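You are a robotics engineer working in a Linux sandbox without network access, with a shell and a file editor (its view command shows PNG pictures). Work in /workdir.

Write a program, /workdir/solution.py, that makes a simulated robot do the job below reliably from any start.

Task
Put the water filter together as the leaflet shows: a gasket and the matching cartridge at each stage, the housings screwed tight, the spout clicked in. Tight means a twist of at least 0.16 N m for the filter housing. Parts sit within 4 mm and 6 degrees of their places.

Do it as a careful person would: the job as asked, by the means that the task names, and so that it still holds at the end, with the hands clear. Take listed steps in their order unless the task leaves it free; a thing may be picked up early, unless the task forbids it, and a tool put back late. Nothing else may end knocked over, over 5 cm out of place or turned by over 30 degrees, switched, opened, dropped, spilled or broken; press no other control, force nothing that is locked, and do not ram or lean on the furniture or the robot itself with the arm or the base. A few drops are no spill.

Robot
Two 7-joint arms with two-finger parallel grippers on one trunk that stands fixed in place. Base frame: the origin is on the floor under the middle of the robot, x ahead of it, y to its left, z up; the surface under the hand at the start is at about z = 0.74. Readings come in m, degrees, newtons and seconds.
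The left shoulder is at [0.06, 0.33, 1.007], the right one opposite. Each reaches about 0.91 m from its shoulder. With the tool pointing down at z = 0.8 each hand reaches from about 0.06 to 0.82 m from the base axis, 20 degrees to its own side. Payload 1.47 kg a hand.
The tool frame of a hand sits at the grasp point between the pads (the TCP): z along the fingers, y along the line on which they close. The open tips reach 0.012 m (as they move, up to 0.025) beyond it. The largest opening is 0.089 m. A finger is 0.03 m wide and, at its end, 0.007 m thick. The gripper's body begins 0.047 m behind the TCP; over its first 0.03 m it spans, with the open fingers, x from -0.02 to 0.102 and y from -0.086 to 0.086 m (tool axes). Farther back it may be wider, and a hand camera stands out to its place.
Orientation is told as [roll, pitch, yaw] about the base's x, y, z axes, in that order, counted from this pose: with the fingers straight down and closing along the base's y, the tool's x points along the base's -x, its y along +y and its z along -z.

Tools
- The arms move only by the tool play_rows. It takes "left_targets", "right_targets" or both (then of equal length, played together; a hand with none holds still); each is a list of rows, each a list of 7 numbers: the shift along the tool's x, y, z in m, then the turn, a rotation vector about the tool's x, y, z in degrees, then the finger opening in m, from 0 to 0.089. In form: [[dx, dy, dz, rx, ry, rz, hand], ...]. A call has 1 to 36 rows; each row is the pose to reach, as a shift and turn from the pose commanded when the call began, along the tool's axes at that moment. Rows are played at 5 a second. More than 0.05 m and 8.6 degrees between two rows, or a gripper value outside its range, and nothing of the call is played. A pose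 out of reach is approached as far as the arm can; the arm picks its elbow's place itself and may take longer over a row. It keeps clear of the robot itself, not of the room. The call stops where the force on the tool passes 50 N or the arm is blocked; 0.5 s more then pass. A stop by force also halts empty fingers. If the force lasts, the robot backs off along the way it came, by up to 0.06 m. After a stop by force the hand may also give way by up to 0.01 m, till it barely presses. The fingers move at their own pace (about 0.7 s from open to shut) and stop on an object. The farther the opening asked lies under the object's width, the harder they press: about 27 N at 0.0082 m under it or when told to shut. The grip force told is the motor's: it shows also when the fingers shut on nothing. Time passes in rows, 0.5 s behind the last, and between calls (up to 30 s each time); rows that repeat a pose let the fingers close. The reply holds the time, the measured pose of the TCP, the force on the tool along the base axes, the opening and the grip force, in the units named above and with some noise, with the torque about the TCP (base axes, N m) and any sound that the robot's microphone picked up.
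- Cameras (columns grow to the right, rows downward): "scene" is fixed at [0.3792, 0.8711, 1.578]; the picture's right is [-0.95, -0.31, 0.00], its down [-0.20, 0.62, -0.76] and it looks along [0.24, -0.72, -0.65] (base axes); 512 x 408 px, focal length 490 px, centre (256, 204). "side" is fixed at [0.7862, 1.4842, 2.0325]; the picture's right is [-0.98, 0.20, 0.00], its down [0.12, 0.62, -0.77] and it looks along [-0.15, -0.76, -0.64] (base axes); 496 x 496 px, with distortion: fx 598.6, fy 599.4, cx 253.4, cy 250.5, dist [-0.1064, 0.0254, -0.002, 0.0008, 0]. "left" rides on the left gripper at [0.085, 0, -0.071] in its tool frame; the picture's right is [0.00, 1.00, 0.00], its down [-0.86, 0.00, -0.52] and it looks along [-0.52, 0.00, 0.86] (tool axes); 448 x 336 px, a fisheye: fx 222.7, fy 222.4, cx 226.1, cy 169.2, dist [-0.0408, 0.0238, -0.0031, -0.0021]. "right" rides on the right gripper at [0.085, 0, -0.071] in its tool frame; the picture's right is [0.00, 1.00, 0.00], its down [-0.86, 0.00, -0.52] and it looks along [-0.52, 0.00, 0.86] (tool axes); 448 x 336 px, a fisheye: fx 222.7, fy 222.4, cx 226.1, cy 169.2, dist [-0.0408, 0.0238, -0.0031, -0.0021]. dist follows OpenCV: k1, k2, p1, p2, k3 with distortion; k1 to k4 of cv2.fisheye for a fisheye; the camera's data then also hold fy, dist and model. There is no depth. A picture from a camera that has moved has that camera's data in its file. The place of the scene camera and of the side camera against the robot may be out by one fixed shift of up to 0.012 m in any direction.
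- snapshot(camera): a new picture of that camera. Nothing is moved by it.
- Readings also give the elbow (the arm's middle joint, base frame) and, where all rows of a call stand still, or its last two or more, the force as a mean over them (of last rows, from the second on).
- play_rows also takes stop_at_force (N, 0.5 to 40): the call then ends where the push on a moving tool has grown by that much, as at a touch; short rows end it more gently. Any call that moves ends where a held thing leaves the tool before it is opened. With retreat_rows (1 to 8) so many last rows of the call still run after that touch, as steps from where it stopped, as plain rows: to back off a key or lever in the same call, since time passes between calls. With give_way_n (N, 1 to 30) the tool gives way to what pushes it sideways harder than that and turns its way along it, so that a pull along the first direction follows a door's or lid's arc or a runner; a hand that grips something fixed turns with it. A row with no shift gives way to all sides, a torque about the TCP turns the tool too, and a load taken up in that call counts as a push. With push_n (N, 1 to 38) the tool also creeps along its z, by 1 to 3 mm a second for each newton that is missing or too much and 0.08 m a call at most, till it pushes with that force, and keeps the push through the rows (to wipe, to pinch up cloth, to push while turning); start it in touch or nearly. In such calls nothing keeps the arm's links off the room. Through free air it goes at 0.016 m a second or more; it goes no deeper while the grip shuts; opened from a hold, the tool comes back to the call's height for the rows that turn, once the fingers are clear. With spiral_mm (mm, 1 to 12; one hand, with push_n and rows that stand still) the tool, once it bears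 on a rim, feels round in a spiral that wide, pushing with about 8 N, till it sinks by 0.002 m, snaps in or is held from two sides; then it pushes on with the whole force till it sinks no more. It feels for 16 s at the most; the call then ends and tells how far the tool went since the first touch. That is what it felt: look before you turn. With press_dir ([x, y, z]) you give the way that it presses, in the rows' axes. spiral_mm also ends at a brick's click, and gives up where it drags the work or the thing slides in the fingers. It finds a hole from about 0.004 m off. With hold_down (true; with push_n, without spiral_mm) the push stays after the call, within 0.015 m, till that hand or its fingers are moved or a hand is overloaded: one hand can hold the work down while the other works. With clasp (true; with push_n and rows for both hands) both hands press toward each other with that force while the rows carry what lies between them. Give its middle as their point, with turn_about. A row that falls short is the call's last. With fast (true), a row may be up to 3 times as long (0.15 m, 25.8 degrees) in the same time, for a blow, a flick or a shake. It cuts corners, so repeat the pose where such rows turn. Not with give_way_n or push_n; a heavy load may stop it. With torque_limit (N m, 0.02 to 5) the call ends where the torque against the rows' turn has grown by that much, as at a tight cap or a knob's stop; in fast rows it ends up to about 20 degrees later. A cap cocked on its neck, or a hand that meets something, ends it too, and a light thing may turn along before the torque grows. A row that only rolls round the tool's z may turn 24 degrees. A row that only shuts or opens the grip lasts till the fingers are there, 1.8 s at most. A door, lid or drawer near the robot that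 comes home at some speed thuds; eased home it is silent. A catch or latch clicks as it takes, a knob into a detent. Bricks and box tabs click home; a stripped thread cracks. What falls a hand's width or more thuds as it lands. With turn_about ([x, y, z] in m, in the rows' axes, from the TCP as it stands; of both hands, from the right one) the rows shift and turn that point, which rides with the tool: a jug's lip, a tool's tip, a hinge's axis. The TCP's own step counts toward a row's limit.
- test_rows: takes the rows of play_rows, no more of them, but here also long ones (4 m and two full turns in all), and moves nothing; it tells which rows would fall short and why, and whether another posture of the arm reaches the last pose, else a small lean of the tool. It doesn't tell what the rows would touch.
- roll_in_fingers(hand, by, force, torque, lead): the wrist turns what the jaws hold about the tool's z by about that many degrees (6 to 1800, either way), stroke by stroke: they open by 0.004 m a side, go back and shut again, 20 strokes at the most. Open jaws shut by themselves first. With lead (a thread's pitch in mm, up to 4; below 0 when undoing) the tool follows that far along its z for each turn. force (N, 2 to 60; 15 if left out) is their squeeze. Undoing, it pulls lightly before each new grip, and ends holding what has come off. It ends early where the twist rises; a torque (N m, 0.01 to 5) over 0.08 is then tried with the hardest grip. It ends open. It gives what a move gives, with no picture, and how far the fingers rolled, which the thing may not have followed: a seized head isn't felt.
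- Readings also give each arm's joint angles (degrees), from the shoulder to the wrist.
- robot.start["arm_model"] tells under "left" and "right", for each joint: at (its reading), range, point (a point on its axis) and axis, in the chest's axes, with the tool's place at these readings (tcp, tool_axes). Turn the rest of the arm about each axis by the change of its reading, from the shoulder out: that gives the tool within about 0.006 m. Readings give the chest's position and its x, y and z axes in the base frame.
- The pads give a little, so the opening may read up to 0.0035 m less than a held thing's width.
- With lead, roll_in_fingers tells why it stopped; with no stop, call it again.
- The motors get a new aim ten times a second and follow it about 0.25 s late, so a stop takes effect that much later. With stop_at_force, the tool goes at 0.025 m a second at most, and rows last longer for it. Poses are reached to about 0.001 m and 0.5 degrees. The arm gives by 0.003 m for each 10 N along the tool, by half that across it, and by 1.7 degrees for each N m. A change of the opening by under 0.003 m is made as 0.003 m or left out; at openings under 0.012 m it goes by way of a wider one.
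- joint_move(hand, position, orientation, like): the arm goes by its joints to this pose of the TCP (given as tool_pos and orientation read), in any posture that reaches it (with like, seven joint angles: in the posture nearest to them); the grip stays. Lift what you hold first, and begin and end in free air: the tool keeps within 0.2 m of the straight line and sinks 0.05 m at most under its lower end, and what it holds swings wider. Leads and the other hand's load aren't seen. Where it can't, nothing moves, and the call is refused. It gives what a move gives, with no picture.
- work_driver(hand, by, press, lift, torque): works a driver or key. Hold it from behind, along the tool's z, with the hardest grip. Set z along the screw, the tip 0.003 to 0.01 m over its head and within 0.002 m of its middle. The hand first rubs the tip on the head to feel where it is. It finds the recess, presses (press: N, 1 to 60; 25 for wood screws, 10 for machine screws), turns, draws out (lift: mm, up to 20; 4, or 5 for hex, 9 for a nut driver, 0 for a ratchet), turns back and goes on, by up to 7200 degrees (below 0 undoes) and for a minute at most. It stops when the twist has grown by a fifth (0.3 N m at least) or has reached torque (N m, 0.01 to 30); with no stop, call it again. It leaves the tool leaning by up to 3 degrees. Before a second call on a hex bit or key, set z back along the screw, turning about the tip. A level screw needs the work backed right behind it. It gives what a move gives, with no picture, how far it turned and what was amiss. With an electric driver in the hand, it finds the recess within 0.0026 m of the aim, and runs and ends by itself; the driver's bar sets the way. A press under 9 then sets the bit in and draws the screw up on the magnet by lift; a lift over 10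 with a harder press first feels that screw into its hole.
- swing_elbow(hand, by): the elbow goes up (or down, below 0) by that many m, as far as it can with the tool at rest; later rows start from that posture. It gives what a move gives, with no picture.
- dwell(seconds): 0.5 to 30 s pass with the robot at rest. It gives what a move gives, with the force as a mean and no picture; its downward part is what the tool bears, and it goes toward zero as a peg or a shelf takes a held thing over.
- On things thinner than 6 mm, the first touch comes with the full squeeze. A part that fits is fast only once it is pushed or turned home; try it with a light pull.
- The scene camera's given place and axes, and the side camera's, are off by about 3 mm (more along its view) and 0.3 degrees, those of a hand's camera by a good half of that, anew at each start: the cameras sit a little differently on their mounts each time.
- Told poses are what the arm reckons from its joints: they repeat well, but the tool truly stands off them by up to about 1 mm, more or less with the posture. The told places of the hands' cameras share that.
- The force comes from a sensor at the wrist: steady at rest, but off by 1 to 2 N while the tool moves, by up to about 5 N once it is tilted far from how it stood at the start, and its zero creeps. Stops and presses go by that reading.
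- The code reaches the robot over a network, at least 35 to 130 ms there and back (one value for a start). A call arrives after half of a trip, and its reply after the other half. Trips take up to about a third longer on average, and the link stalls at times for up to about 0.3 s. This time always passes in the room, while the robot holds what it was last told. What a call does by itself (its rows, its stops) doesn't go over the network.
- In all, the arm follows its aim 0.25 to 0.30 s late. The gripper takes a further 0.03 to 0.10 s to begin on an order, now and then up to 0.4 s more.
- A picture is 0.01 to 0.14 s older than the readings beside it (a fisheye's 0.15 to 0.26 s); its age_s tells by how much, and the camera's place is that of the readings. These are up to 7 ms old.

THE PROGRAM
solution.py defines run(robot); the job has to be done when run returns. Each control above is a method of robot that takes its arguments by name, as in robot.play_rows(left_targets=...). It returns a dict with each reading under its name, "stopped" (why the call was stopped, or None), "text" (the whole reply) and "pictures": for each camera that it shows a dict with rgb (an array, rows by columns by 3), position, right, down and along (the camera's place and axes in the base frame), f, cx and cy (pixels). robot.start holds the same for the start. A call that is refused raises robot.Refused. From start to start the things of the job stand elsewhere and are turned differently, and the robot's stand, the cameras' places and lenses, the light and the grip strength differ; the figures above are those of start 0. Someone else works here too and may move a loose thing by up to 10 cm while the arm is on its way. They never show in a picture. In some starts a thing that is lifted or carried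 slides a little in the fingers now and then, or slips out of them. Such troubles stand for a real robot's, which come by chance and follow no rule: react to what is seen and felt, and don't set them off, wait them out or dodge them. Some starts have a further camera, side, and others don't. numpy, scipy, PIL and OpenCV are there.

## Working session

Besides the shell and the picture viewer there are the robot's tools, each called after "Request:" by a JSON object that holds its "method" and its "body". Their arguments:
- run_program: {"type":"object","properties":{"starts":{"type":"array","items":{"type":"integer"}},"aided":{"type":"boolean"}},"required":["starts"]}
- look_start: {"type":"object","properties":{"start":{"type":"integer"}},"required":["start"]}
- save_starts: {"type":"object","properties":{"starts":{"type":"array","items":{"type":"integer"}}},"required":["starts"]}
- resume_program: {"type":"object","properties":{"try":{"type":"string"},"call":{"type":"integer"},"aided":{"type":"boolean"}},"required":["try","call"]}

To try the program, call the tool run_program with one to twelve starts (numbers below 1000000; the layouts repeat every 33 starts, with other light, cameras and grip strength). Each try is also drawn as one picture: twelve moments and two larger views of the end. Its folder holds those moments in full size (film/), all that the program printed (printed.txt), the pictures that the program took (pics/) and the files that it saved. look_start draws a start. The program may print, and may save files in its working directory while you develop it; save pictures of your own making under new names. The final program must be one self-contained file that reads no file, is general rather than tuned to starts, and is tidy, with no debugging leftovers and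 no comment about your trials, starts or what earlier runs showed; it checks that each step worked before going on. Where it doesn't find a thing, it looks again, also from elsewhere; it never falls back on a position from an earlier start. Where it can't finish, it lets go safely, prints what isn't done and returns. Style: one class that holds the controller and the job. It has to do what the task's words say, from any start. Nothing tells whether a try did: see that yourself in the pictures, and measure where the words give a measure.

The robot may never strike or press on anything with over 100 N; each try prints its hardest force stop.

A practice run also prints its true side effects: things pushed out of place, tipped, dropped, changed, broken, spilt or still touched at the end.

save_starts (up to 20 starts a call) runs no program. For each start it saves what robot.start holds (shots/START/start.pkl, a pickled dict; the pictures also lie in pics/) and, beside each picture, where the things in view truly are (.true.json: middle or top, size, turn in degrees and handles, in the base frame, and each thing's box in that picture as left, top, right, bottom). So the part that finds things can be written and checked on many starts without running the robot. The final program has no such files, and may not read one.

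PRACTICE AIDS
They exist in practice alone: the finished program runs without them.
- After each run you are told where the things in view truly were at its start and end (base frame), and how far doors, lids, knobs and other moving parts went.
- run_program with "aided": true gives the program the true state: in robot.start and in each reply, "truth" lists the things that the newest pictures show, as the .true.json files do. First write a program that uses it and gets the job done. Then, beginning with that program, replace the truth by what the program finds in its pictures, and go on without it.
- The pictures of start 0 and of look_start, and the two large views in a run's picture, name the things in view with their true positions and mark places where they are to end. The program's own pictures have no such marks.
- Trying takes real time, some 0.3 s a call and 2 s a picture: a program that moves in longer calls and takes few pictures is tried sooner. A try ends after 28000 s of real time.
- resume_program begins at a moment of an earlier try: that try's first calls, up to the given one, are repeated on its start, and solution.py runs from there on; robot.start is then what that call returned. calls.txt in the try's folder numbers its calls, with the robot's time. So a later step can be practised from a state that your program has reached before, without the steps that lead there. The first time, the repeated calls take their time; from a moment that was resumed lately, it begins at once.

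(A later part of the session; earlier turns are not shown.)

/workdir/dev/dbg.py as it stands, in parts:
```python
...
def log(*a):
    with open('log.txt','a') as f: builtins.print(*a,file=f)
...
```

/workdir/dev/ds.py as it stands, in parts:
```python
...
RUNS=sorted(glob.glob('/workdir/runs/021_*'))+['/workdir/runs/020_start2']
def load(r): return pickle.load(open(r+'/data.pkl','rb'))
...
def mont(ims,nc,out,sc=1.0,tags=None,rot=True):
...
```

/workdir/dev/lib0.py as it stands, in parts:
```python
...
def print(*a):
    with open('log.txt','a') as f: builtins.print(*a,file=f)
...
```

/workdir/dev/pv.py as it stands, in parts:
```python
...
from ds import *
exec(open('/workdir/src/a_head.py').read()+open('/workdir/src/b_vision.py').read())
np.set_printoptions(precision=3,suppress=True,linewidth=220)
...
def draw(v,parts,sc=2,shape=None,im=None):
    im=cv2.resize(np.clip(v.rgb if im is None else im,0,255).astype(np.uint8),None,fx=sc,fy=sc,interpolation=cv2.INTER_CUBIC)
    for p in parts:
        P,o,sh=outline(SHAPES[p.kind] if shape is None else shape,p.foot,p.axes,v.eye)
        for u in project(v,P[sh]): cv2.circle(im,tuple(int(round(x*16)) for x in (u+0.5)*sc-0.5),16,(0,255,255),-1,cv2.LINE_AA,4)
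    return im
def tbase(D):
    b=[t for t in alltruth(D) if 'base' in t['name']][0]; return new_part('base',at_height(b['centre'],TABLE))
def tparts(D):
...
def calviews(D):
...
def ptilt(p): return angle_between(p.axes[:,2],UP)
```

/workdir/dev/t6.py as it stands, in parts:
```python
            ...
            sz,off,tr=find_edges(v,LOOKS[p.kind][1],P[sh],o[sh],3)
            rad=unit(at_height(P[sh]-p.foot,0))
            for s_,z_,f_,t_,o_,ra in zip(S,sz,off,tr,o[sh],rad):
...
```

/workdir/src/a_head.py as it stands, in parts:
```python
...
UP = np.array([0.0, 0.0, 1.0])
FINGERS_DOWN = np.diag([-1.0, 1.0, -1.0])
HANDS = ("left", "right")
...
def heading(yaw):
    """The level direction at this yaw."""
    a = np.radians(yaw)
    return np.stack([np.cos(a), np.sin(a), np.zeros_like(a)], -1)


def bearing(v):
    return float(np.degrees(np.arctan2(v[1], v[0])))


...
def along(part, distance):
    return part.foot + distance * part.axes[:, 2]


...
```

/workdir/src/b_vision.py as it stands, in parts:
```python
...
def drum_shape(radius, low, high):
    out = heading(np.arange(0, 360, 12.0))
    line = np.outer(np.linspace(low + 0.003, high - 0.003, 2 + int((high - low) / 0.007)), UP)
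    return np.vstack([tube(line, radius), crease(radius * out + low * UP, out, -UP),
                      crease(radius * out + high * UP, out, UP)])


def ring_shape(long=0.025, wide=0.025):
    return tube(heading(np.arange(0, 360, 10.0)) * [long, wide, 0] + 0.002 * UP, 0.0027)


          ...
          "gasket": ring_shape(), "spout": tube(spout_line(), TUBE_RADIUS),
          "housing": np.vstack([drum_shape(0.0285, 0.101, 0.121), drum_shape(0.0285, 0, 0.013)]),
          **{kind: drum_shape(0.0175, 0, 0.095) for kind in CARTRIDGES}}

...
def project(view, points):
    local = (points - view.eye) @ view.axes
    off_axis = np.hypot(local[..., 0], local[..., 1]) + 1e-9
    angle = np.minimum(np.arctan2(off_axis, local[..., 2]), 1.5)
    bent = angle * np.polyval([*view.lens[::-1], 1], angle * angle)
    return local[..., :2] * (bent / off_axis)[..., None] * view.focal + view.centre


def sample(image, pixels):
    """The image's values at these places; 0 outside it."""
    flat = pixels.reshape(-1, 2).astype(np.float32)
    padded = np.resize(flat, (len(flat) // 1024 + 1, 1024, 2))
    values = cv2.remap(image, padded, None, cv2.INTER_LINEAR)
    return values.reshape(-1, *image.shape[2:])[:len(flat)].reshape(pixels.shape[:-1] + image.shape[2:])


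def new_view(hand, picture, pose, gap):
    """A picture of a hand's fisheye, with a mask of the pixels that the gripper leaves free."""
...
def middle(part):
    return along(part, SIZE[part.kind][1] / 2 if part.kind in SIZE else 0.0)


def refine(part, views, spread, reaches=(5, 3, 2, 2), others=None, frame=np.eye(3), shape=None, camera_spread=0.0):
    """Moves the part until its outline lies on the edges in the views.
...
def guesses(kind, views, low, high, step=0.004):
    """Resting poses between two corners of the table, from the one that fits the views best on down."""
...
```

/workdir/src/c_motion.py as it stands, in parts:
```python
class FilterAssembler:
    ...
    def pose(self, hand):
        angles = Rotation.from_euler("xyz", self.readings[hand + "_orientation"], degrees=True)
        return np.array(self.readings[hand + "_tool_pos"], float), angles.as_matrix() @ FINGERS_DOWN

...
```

View /workdir/view/v1.png

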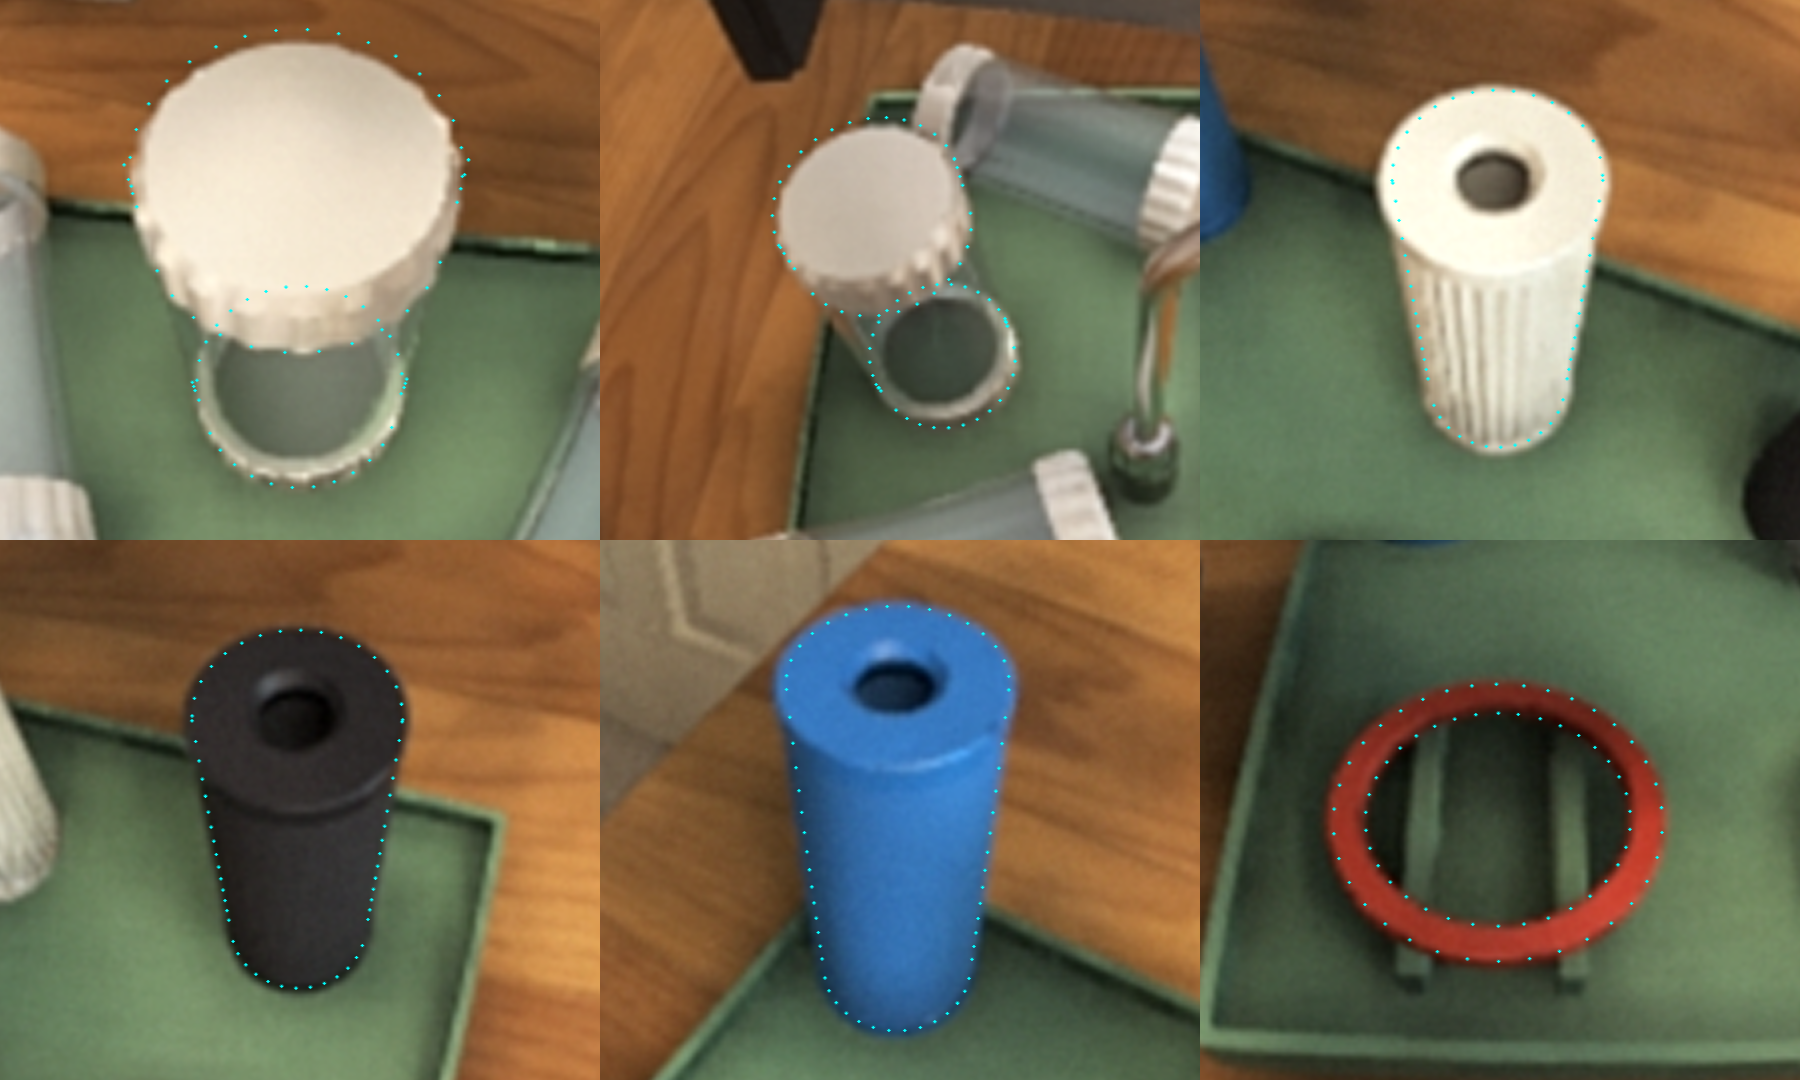

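```bash
cd /workdir/dev; sed -i 's/rad=unit(at_height(P\[sh\]-p.foot,0))/rad=unit((P[sh]-p.foot)*[1,1,0])/' t6.py; python t6.py | paste - - 
```

```text
carbon rim 0.000 0.0 258 mm 1.26 px 1.09 mad 0.39	carbon rim 0.000 0.3 703 mm 1.01 px 0.85 mad 0.32
carbon rim 0.000 0.7 273 mm 0.43 px 0.42 mad 0.31	carbon rim 0.095 0.0 123 mm 1.16 px 1.17 mad 0.46
carbon rim 0.095 0.3 339 mm 1.08 px 1.02 mad 0.48	carbon rim 0.095 0.7 488 mm 0.81 px 0.88 mad 0.44
carbon side0 0.0 1454 mm 0.80 px 0.73 mad 0.31	carbon side1 0.0 727 mm 0.83 px 0.81 mad 0.42
gasket inner -1.0 508 mm -0.48 px -0.48 mad 0.43	gasket inner -0.5 3440 mm 0.07 px 0.07 mad 0.35
gasket inner 0.0 4367 mm 0.20 px 0.18 mad 0.30	gasket inner 0.5 2113 mm 0.35 px 0.36 mad 0.41
gasket inner 1.0 167 mm 0.42 px 0.45 mad 0.63	gasket outer -1.0 167 mm 0.02 px 0.02 mad 0.48
gasket outer -0.5 2114 mm 0.83 px 0.87 mad 0.36	gasket outer 0.0 4309 mm 0.95 px 0.89 mad 0.30
gasket outer 0.5 3366 mm 1.03 px 0.94 mad 0.35	gasket outer 1.0 499 mm 1.06 px 1.01 mad 0.49
housing rim 0.000 0.0 859 mm -0.69 px -0.50 mad 0.64	housing rim 0.000 0.3 1445 mm -3.75 px -2.63 mad 0.63
housing rim 0.013 0.0 742 mm 0.79 px 0.56 mad 0.42	housing rim 0.013 0.3 1032 mm 1.15 px 0.83 mad 0.42
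housing rim 0.013 0.7 741 mm 1.67 px 1.07 mad 0.41	housing rim 0.101 0.0 549 mm -0.11 px -0.10 mad 0.57
housing rim 0.101 0.3 1230 mm -0.86 px -0.80 mad 0.51	housing rim 0.101 0.7 656 mm -1.47 px -1.23 mad 0.52
housing rim 0.121 0.0 523 mm -0.36 px -0.37 mad 0.64	housing rim 0.121 0.3 1200 mm -1.19 px -1.10 mad 0.55
housing rim 0.121 0.7 1597 mm -1.46 px -1.25 mad 0.49	housing rim 0.121 1.0 93 mm -0.64 px -0.63 mad 0.73
housing side0 0.0 1145 mm 0.51 px 0.35 mad 0.42	housing side1 0.0 1529 mm -0.02 px -0.02 mad 0.67
mineral rim 0.000 0.0 143 mm 1.23 px 1.00 mad 0.33	mineral rim 0.000 0.3 464 mm 0.87 px 0.67 mad 0.28
mineral rim 0.000 0.7 290 mm 0.31 px 0.29 mad 0.33	mineral rim 0.095 0.3 203 mm 1.26 px 1.16 mad 0.46
mineral rim 0.095 0.7 395 mm 1.07 px 1.00 mad 0.45	mineral rim 0.095 1.0 81 mm 1.30 px 1.19 mad 0.27
mineral side0 0.0 1064 mm 0.89 px 0.79 mad 0.31	mineral side1 0.0 604 mm 0.94 px 0.89 mad 0.43
sediment rim 0.000 0.0 254 mm 1.04 px 0.87 mad 0.58	sediment rim 0.000 0.3 743 mm 0.60 px 0.49 mad 0.47
sediment rim 0.000 0.7 165 mm -1.28 px -1.37 mad 1.45	sediment rim 0.095 0.0 144 mm 1.58 px 1.54 mad 0.48
sediment rim 0.095 0.3 369 mm 1.41 px 1.37 mad 0.52	sediment rim 0.095 0.7 657 mm 1.19 px 1.12 mad 0.50
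sediment side0 0.0 1470 mm 0.97 px 0.81 mad 0.33	sediment side1 0.0 865 mm 1.13 px 1.03 mad 0.52
```

```bash
cd /workdir; python - <<'E'
s=open('src/b_vision.py').read()
s=s.replace("def ring_shape(long=0.025, wide=0.025):","def ring_shape(long=0.0254, wide=0.0254):").replace("+ 0.002 * UP, 0.0027)","+ 0.0023 * UP, 0.0031)")
s=s.replace("drum_shape(0.0285, 0.101, 0.121), drum_shape(0.0285, 0, 0.013)","drum_shape(0.0285, 0.103, 0.119), drum_shape(0.029, 0.001, 0.0145)").replace("drum_shape(0.0175, 0, 0.095)","drum_shape(0.0185, 0.001, 0.095)")
s+='''

def ribbing(part, views, height):
    """How strongly a housing's band at this height is ribbed."""
    strengths = []
    for view in views:
        towards = bearing((view.eye - along(part, height)) @ part.axes)
        band = 0.0285 * heading(towards + np.arange(-50, 51, 2.0)) + np.array([-0.003, 0, 0.003])[:, None, None] * UP
        pixels = project(view, along(part, height) + band @ part.axes.T)
        if sample(view.free, pixels).min() > 0.99 and sample(view.maps["white"], pixels).mean() > 0.7:
            shade = np.log(sample(view.rgb, pixels).mean((0, 2)))
            strengths.append(np.median(abs(gaussian_filter1d(shade, 1) - gaussian_filter1d(shade, 3.5))))
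    return np.mean(strengths) if strengths else np.nan
'''
open('src/b_vision.py','w').write(s)
E
cd dev; python t5.py housing,gasket,sediment,carbon,mineral;  cat > t7.py <<'E'
from pv import *
ims=[]
for r in RUNS:
    D=load(r); vs=calviews(D); TP=tparts(D); by=tbase(D).foot[1]
    views=[v for v in vs if v.hand=='right' and v.tag=='over']
    G=guesses('housing',views,(.47,by-.54),(.84,by-.16))
    for q in TP:
        if q.kind!='housing' or q.tilt<45: continue
        p=[p for s,p in G if np.linalg.norm(middle(p)-middle(q))<.008][0]; refine(p,views,(.005,.005,.003,4,4,6))
        hv=[v for v in vs if v.tag=='hover housing' and np.linalg.norm((v.pose[0]-middle(p))[:2])<.02]
        f=lambda vv:'%.1f/%.1f'%(1000*ribbing(p,vv,.112),1000*ribbing(p,vv,.009))
        print(r[-7:],'yaw %d tilt %.1f'%(bearing(p.axes[:,2]),ptilt(p)),'over',f(views),[f([v]) for v in views],'hover',f(hv))
        v=hv[0]; u=(project(v,middle(p))*2).astype(int); ims.append(draw(v,[p],2)[max(u[1]-150,0):u[1]+150,max(u[0]-150,0):u[0]+150])
mont(ims,6,'/workdir/view/v1.png')
E
python t7.py
```

```text
('housing', False, 'over') 27 [ 0.37 -0.08  0.16 -0.03] [0.78 0.84 0.69 0.07] []
('housing', False, 'hover') 27 [-0.    0.31  0.06 -0.07  0.55  0.99  0.6 ] [0.77 0.67 0.67 0.06 0.12 0.   0.06] [0.2  0.99 0.45]
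('gasket', False, 'over') 39 [ 0.14 -0.21 -0.54  0.19] [0.81 0.85 1.   0.05] []
('gasket', False, 'hover') 39 [ 0.12 -0.29 -0.29  0.02  0.99  0.99  0.96] [1.29 0.75 0.79 0.03 0.   0.   0.05] [0.99 0.99 0.74]
('sediment', False, 'over') 13 [ 0.14 -0.68  0.82  0.05] [1.15 0.98 1.07 0.06] []
('sediment', False, 'hover') 13 [ 0.11 -0.29  0.94  0.02  0.91  0.98  0.91] [1.03 0.98 1.02 0.08 0.08 0.   0.05] [0.74 0.98 0.79]
('carbon', False, 'over') 13 [-0.05 -0.21 -0.06 -0.07] [1.07 0.72 1.12 0.07] []
('carbon', False, 'hover') 13 [ 0.17 -0.23  0.11  0.04  0.88  0.98  0.9 ] [1.1  0.66 1.05 0.08 0.08 0.   0.07] [0.71 0.98 0.73]
('mineral', False, 'over') 13 [ 0.12 -0.51  0.13  0.02] [0.81 1.02 0.94 0.06] []
('mineral', False, 'hover') 13 [ 0.21 -0.19  0.38  0.07  0.98  0.98  0.92] [0.83 0.75 0.88 0.07 0.   0.   0.04] [0.98 0.98 0.83]
('housing', True, 'over') 12 [-1.18 -0.35 -0.07  0.02] [1.13 0.9  0.96 0.05] []
('housing', True, 'hover') 12 [-1.13 -0.11 -0.02  0.05  0.67  0.99  0.77] [1.33 0.8  0.93 0.05 0.08 0.   0.06] [0.53 0.99 0.62]
start13 yaw 6 tilt 90.2 over 22.5/4.4 ['26.0/2.9', '19.0/6.0', 'nan/nan'] hover 14.3/3.9
start13 yaw 175 tilt 90.5 over 3.7/32.1 ['4.1/40.8', '4.5/35.7', '2.5/19.8'] hover 2.7/nan
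start18 yaw -1 tilt 90.6 over 6.1/15.5 ['6.5/16.3', '6.2/16.5', '5.7/13.6'] hover nan/20.3
start28 yaw 4 tilt 90.4 over 10.2/4.3 ['12.4/4.5', '8.0/4.2', '10.1/nan'] hover 10.6/4.3
start28 yaw 174 tilt 90.3 over 10.0/8.2 ['23.7/3.8', '2.6/9.7', '3.8/11.1'] hover 3.0/nan
_start3 yaw 79 tilt 90.6 over 19.4/3.3 ['14.8/3.3', '23.3/2.5', '20.1/4.2'] hover 31.1/4.2
start30 yaw -149 tilt 90.6 over 22.6/5.8 ['20.9/5.5', '24.4/6.5', 'nan/5.4'] hover 20.0/6.2
start30 yaw -13 tilt 91.0 over 8.0/31.2 ['10.7/45.8', '7.3/31.9', '6.1/15.9'] hover nan/22.6
start31 yaw 147 tilt 90.6 over 12.3/3.3 ['17.8/3.5', '9.1/3.5', '10.1/2.7'] hover 9.8/4.3
_start4 yaw 172 tilt 90.5 over 3.4/16.1 ['3.1/15.8', '4.3/22.1', '2.7/10.3'] hover 3.6/nan
_start5 yaw -15 tilt 90.6 over 6.5/30.0 ['7.2/35.5', '6.6/35.4', '5.8/19.0'] hover 8.2/21.0
_start2 yaw 84 tilt 91.1 over 18.8/5.8 ['19.7/4.2', '21.1/7.6', '15.5/5.5'] hover 20.9/3.8
```

View /workdir/view/v1.png

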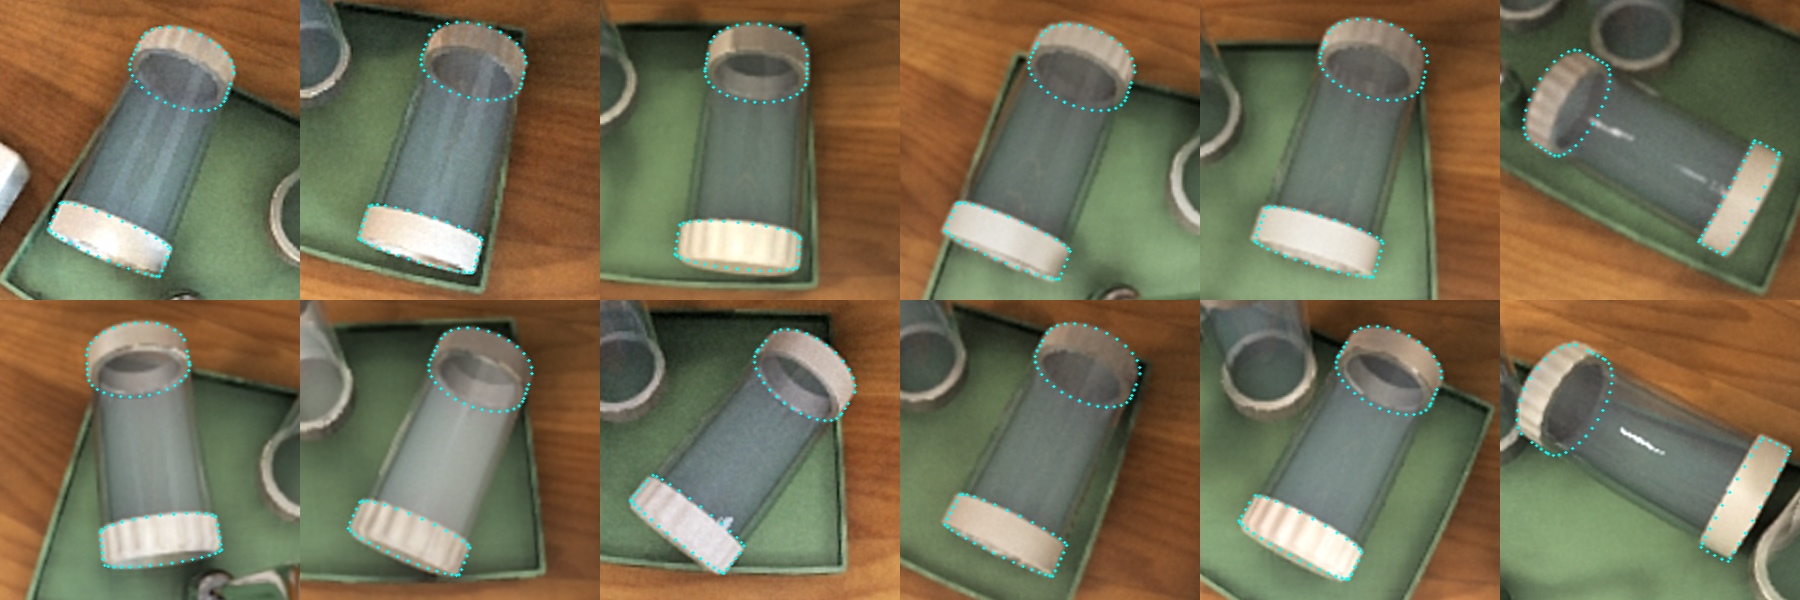

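```bash
cd /workdir; ls runs/011_start0 runs/011_start6 runs/012_start0 runs/016_start0 | tr '\n' ' '; python - <<'E'
import pickle
d=pickle.load(open('/workdir/runs/012_start0/h1.pkl','rb')); print({k:(type(v).__name__ if k in('pic','truth') else v) for k,v in d.items()})
E
sed -n 1,60p dev/lib0.py
```

```text
runs/011_start0: c0_2.pkl c0_3.pkl c0_5.pkl c1_2.pkl c1_3.pkl c1_5.pkl c2_2.pkl c2_3.pkl c2_5.pkl calls.txt film film.png g0_0.pkl g0_2.pkl g0_3.pkl g0_5.pkl g1_0.pkl g1_2.pkl g1_3.pkl g1_5.pkl g2_0.pkl g2_2.pkl g2_3.pkl g2_5.pkl log.txt pics printed.txt solution.py  runs/011_start6: c0_2.pkl c0_3.pkl c0_5.pkl c1_2.pkl c1_3.pkl c1_5.pkl c2_2.pkl c2_3.pkl c2_5.pkl calls.txt film film.png g0_0.pkl g0_2.pkl g0_3.pkl g0_5.pkl g1_0.pkl g1_2.pkl g1_3.pkl g1_5.pkl g2_0.pkl g2_2.pkl g2_3.pkl g2_5.pkl log.txt pics printed.txt solution.py  runs/012_start0: c2.pkl c5.pkl calls.txt film film.png g.pkl h0.pkl h1.pkl h2.pkl h3.pkl h4.pkl h5.pkl log.txt pics printed.txt solution.py  runs/016_start0: calls.txt film film.png log.txt pics printed.txt solution.py v0.pkl v1.pkl v2.pkl v3.pkl v4.pkl v5.pkl v6.pkl v7.pkl v8.pkl w0.pkl w1.pkl w2.pkl {'pic': 'dict', 'state': {'stopped': None, 'text': "time_s: 53.7\nleft_tool_pos: [0.4501, 0.3505, 1.0003]\nleft_orientation: [-0.1, -0.3, -0.1]\nleft_wrist_force: [-0.2, -0.3, -0.1]\nleft_mean force: [-0.13, -0.07, -0.1]\nleft_ft_torque: [0.05, -0.03, 0.0]\nleft_finger_gap: 0.0496\nleft_finger_force: 0.0\nleft_joint angles: [27.2, -18.8, -27.0, 128.4, -8.9, 68.5, -175.3]\nleft_elbow: [0.026, 0.3742, 1.2989]\nright_tool_pos: [0.7448, -0.2769, 0.8531]\nright_orientation: [-0.1, 0.0, -19.9]\nright_wrist_force: [-0.3, -0.3, 0.0]\nright_mean force: [-0.28, -0.25, -0.07]\nright_ft_torque: [0.01, 0.0, -0.01]\nright_finger_gap: 0.0572\nright_finger_force: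 26.8\nright_joint angles: [-8.8, 54.5, 25.3, 57.8, -21.6, 71.9, -146.5]\nright_elbow: [0.3262, -0.349, 1.139]\nright joints allow a turn about the tool's z of: [340.0, -30.0]\nchest position: [0.0, 0.0001, 1.0071]\nchest axes: [[1.0, 0.0, 0.0], [0.0, 1.0, 0.0], [0.0, 0.0, 1.0]]", 'time_s': 53.7, 'left_tool_pos': [0.4501, 0.3505, 1.0003], 'left_orientation': [-0.1, -0.3, -0.1], 'left_wrist_force': [-0.2, -0.3, -0.1], 'left_ft_torque': [0.05, -0.03, 0.0], 'left_finger_gap': 0.0496, 'left_finger_force': 0.0, 'left_joint angles': [27.2, -18.8, -27.0, 128.4, -8.9, 68.5, -175.3], 'left_elbow': [0.026, 0.3742, 1.2989], 'right_tool_pos': [0.7448, -0.2769, 0.8531], 'right_orientation': [-0.1, 0.0, -19.9], 'right_wrist_force': [-0.3, -0.3, 0.0], 'right_ft_torque': [0.01, 0.0, -0.01], 'right_finger_gap': 0.0572, 'right_finger_force': 26.8, 'right_joint angles': [-8.8, 54.5, 25.3, 57.8, -21.6, 71.9, -146.5], 'right_elbow': [0.3262, -0.349, 1.139], 'chest position': [0.0, 0.0001, 1.0071], 'chest axes': [[1.0, 0.0, 0.0], [0.0, 1.0, 0.0], [0.0, 0.0, 1.0]], 'truth': [{'name': 'rubber gasket', 'centre': [0.667, 0.41, 0.755], 'size': [0.055, 0.055, 0.004], 'yaw': -85.0, 'tilt': 0, 'foot_top_z': [0.753, 0.757]}, {'name': 'sediment cartridge', 'centre': [0.775, 0.302, 0.791], 'size': [0.035, 0.035, 0.095], 'yaw': 160.0, 'tilt': 0, 'foot_top_z': [0.744, 0.839]}, {'name': 'rubber gasket', 'centre': [0.675, 0.322, 0.755], 'size': [0.055, 0.055, 0.004], 'yaw': -85.0, 'tilt': 0, 'foot_top_z': [0.753, 0.757]}, {'name': 'carbon cartridge', 'centre': [0.767, 0.243, 0.791], 'size': [0.035, 0.035, 0.095], 'yaw': -85.0, 'tilt': 0, 'foot_top_z': [0.744, 0.839]}, {'name': 'rubber gasket', 'centre': [0.644, -0.07, 0.775], 'size': [0.055, 0.055, 0.004], 'yaw': -85.0, 'tilt': 0, 'foot_top_z': [0.773, 0.777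]}, {'name': 'mineral cartridge', 'centre': [0.646, -0.07, 0.835], 'size': [0.035, 0.035, 0.095], 'yaw': -22.0, 'tilt': 0, 'foot_top_z': [0.787, 0.882]}, {'name': 'filter housing', 'centre': [0.745, -0.277, 0.805], 'size': [0.058, 0.058, 0.121], 'yaw': -84.0, 'tilt': 0, 'foot_top_z': [0.744, 0.865]}, {'name': 'filter housing', 'centre': [0.754, -0.364, 0.804], 'size': [0.058, 0.058, 0.121], 'yaw': -84.0, 'tilt': 0, 'foot_top_z': [0.744, 0.865]}, {'name': 'filter housing', 'centre': [0.689, -0.474, 0.804], 'size': [0.058, 0.058, 0.121], 'yaw': -34.0, 'tilt': 0, 'foot_top_z': [0.744, 0.865]}, {'name': 'gooseneck spout', 'centre': [0.64, -0.332, 0.837], 'size': [0.018, 0.074, 0.187], 'yaw': -84.0, 'tilt': 2, 'foot_top_z': [0.743, 0.932]}, {'name': 'parts tray', 'centre': [0.724, -0.367, 0.759], 'size': [0.27, 0.17, 0.038], 'yaw': -84.0, 'tilt': 0, 'foot_top_z': [0.74, 0.778]}, {'name': 'filter base', 'centre': [0.645, -0.012, 0.772], 'size': [0.325, 0.09, 0.065], 'yaw': -90.0, 'tilt': 0, 'foot_top_z': [0.74, 0.805]}, {'name': 'parts tray', 'centre': [0.717, 0.326, 0.746], 'size': [0.27, 0.17, 0.013], 'yaw': -85.0, 'tilt': 0, 'foot_top_z': [0.74, 0.753]}, {'name': 'leaflet', 'centre': [0.949, 0.036, 0.873], 'size': [0.42, 0.193, 0.265], 'yaw': -94.0, 'tilt': 0, 'foot_top_z': [0.74, 1.005]}], "right joints allow a turn about the tool's z of": [340.0, -30.0], "left joints allow a turn about the tool's z of": [0.0, -360.0], 'left_mean force': [-0.13, -0.07, -0.1], 'right_mean force': [-0.28, -0.25, -0.07], 'stopped in row 15 (left hand)': "the force on the tool changed by as much as was asked; the commanded pose now lies on the row's line, as far along as the tool got"}, 'truth': 'list'}
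import numpy as np, cv2, pickle
from scipy.spatial.transform import Rotation as Rot
import builtins
def print(*a):
    with open('log.txt','a') as f: builtins.print(*a,file=f)
R0=np.diag([-1.,1.,-1.])
def rpy2R(o): return Rot.from_euler('xyz',o,degrees=True).as_matrix()@R0
def R2rpy(R): return Rot.from_matrix(R@R0).as_euler('xyz',degrees=True)
def yawR(y,p=0): return rpy2R([0,p,y])
class Ctl:
    def __init__(s,robot):
        s.r=robot; s.last=robot.start; s.grip={h:min(0.089,robot.start[h+'_finger_gap']+0.0002) for h in('left','right')}; s.n=0; s.log=[]
        s.cmd={h:s.pose(h) for h in ('left','right')}
    def pose(s,h): return np.array(s.last[h+'_tool_pos']),rpy2R(s.last[h+'_orientation'])
    def take(s,r,tag=''):
        s.last={**s.last,**r}
        return r
    def sync(s,h): s.cmd[h]=s.pose(h)
    def show(s,h,tag=''):
        r=s.last
        extra=[l for l in r['text'].split('\n') if not l.startswith(('left','right','chest','time_s'))]
        print(tag,h[0],'t',r['time_s'],'p',r[h+'_tool_pos'],r[h+'_orientation'],'F',r[h+'_wrist_force'],'T',r[h+'_ft_torque'],'gap',r[h+'_finger_gap'],r[h+'_finger_force'],'stop',(r['stopped'] or '')[:90],[e for e in extra if e!=r['stopped']] or '')
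    def move(s,h,p=None,R=None,grip=None,step=0.04,astep=8,hold=0,**kw):
        if R is None: R=s.cmd[h][1]
        if p is None: p=s.cmd[h][0]
        if grip is not None: s.grip[h]=grip
        while True:
            p0,Ra=s.cmd[h]
            d=Ra.T@(np.array(p)-p0); rv=Rot.from_matrix(Ra.T@R).as_rotvec(degrees=True)
            n=int(max(1,np.ceil(np.linalg.norm(d)/step),np.ceil(np.linalg.norm(rv)/astep)))
            rows=[[*(d*k/n),*(rv*k/n),s.grip[h]] for k in range(1,n+1)]
            rows=[[float(x) for x in r] for r in rows+[rows[-1]]*hold]
            use=rows[:36]
            r=s.take(s.r.play_rows(**{h+'_targets':use},**kw))
            s.cmd[h]=(p0+Ra@np.array(use[-1][:3]),Ra@Rot.from_rotvec(use[-1][3:6],degrees=True).as_matrix())
            if r['stopped'] or 'push_n' in kw or 'give_way_n' in kw: s.sync(h)
            if len(rows)<=36 or r['stopped']: return r
    def fine(s,h,p,R=None,tol=0.0002,n=3):
        p=np.array(p,float)
        if R is None: R=s.cmd[h][1]
        s.move(h,p,R,hold=1)
        for _ in range(n):
            pm,Rm=s.pose(h)
            if np.linalg.norm(pm-p)<tol and Rot.from_matrix(Rm.T@R).magnitude()<0.003: break
            s.move(h,s.cmd[h][0]+p-pm,R@Rm.T@s.cmd[h][1],hold=1)
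        s.cmd[h]=(p,R)
    def rel(s,h,d,**kw): return s.move(h,s.cmd[h][0]+np.array(d),**kw)
    def snap(s,cam,name):
        r=s.r.snapshot(camera=cam); p=r['pictures'][cam]
        pickle.dump({'pic':p,'state':{k:v for k,v in s.last.items() if k not in('pictures','arm_model')},'truth':r.get('truth')},open(name+'.pkl','wb'))
        s.last['truth']=r.get('truth')
        return p
    def tr(s,name): 
        return [(t['centre'],t['yaw'],t['tilt']) for t in (s.last.get('truth') or []) if name in t['name']]
    SH={'left':np.array([0.06,0.33]),'right':np.array([0.06,-0.33])}
    def az(s,h,p): d=np.array(p[:2])-s.SH[h]; return np.degrees(np.arctan2(d[1],d[0]))
    def jm(s,h,p,yaw,pitch=0):
        psi=(yaw-s.az(h,p))%360; sg=1 if h=='left' else -1
        like=[-sg*s.az(h,p),25,0,90,0,65,sg*(psi-180)]
        r=s.take(s.r.joint_move(hand=h,position=[float(x) for x in p],orientation=[0,float(pitch),float((yaw+180)%360-180)],like=[float(x) for x in like])); s.cmd[h]=(np.array(p,float),yawR(yaw,pitch)); return r
```

```bash
cd /workdir/dev; cat >> pv.py <<'E'
def oldview(f):
    d=pickle.load(open('/workdir/runs/'+f+'.pkl','rb')); st=d['state']; e=np.array(d['pic']['position'])
    h=min(HANDS,key=lambda h:np.linalg.norm(e-st[h+'_tool_pos']))
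    pose=(np.array(st[h+'_tool_pos']),Rotation.from_euler('xyz',st[h+'_orientation'],degrees=True).as_matrix()@FINGERS_DOWN)
    v=new_view(h,d['pic'],pose,st[h+'_finger_gap']); v.gap=st[h+'_finger_gap']; v.truth=d['truth']; return v
E
python - <<'E'
from pv import *
F=['011_start0/g0_0','011_start0/g0_2','011_start0/g0_3','011_start0/g0_5','011_start0/c0_2','011_start0/c0_3','011_start0/c1_3','011_start0/c2_5','012_start0/h1','012_start0/h2','012_start0/h3','012_start0/h5']
vs=[oldview(f) for f in F]
mont([v.rgb*(0.75+0.25*v.free[...,None])+(1-v.free[...,None])*[0,0,50] for v in vs],4,'/workdir/view/v1.png',1,[f[-4:]+str(v.pose[0]) for f,v in zip(F,vs)])
E
```

```text
(no output)
```

View /workdir/view/v1.png

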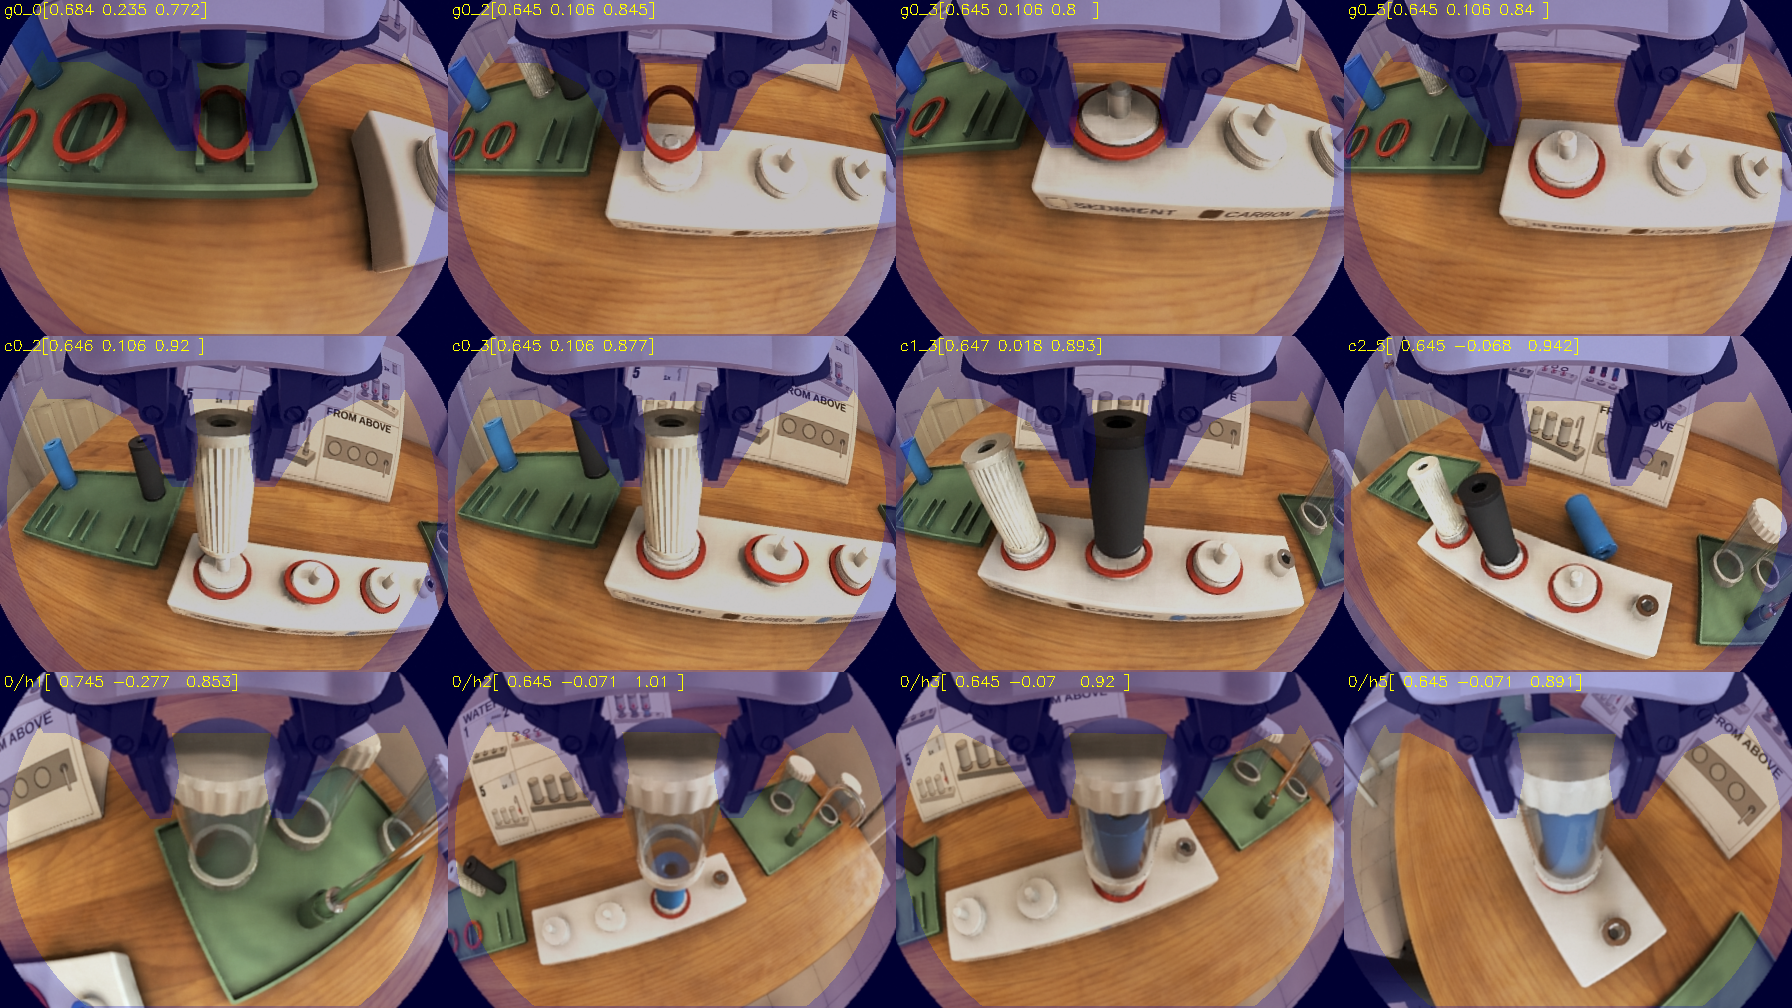

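```bash
cd /workdir/dev; python - <<'E'
from pv import *
F=['016_start0/v%d'%i for i in range(9)]+['016_start0/w%d'%i for i in range(3)]
vs=[oldview(f) for f in F]
mont([v.rgb for v in vs],4,'/workdir/view/v1.png',1,[f[-2:]+str(v.pose[0]) for f,v in zip(F,vs)])
E
```

```text
(no output)
```

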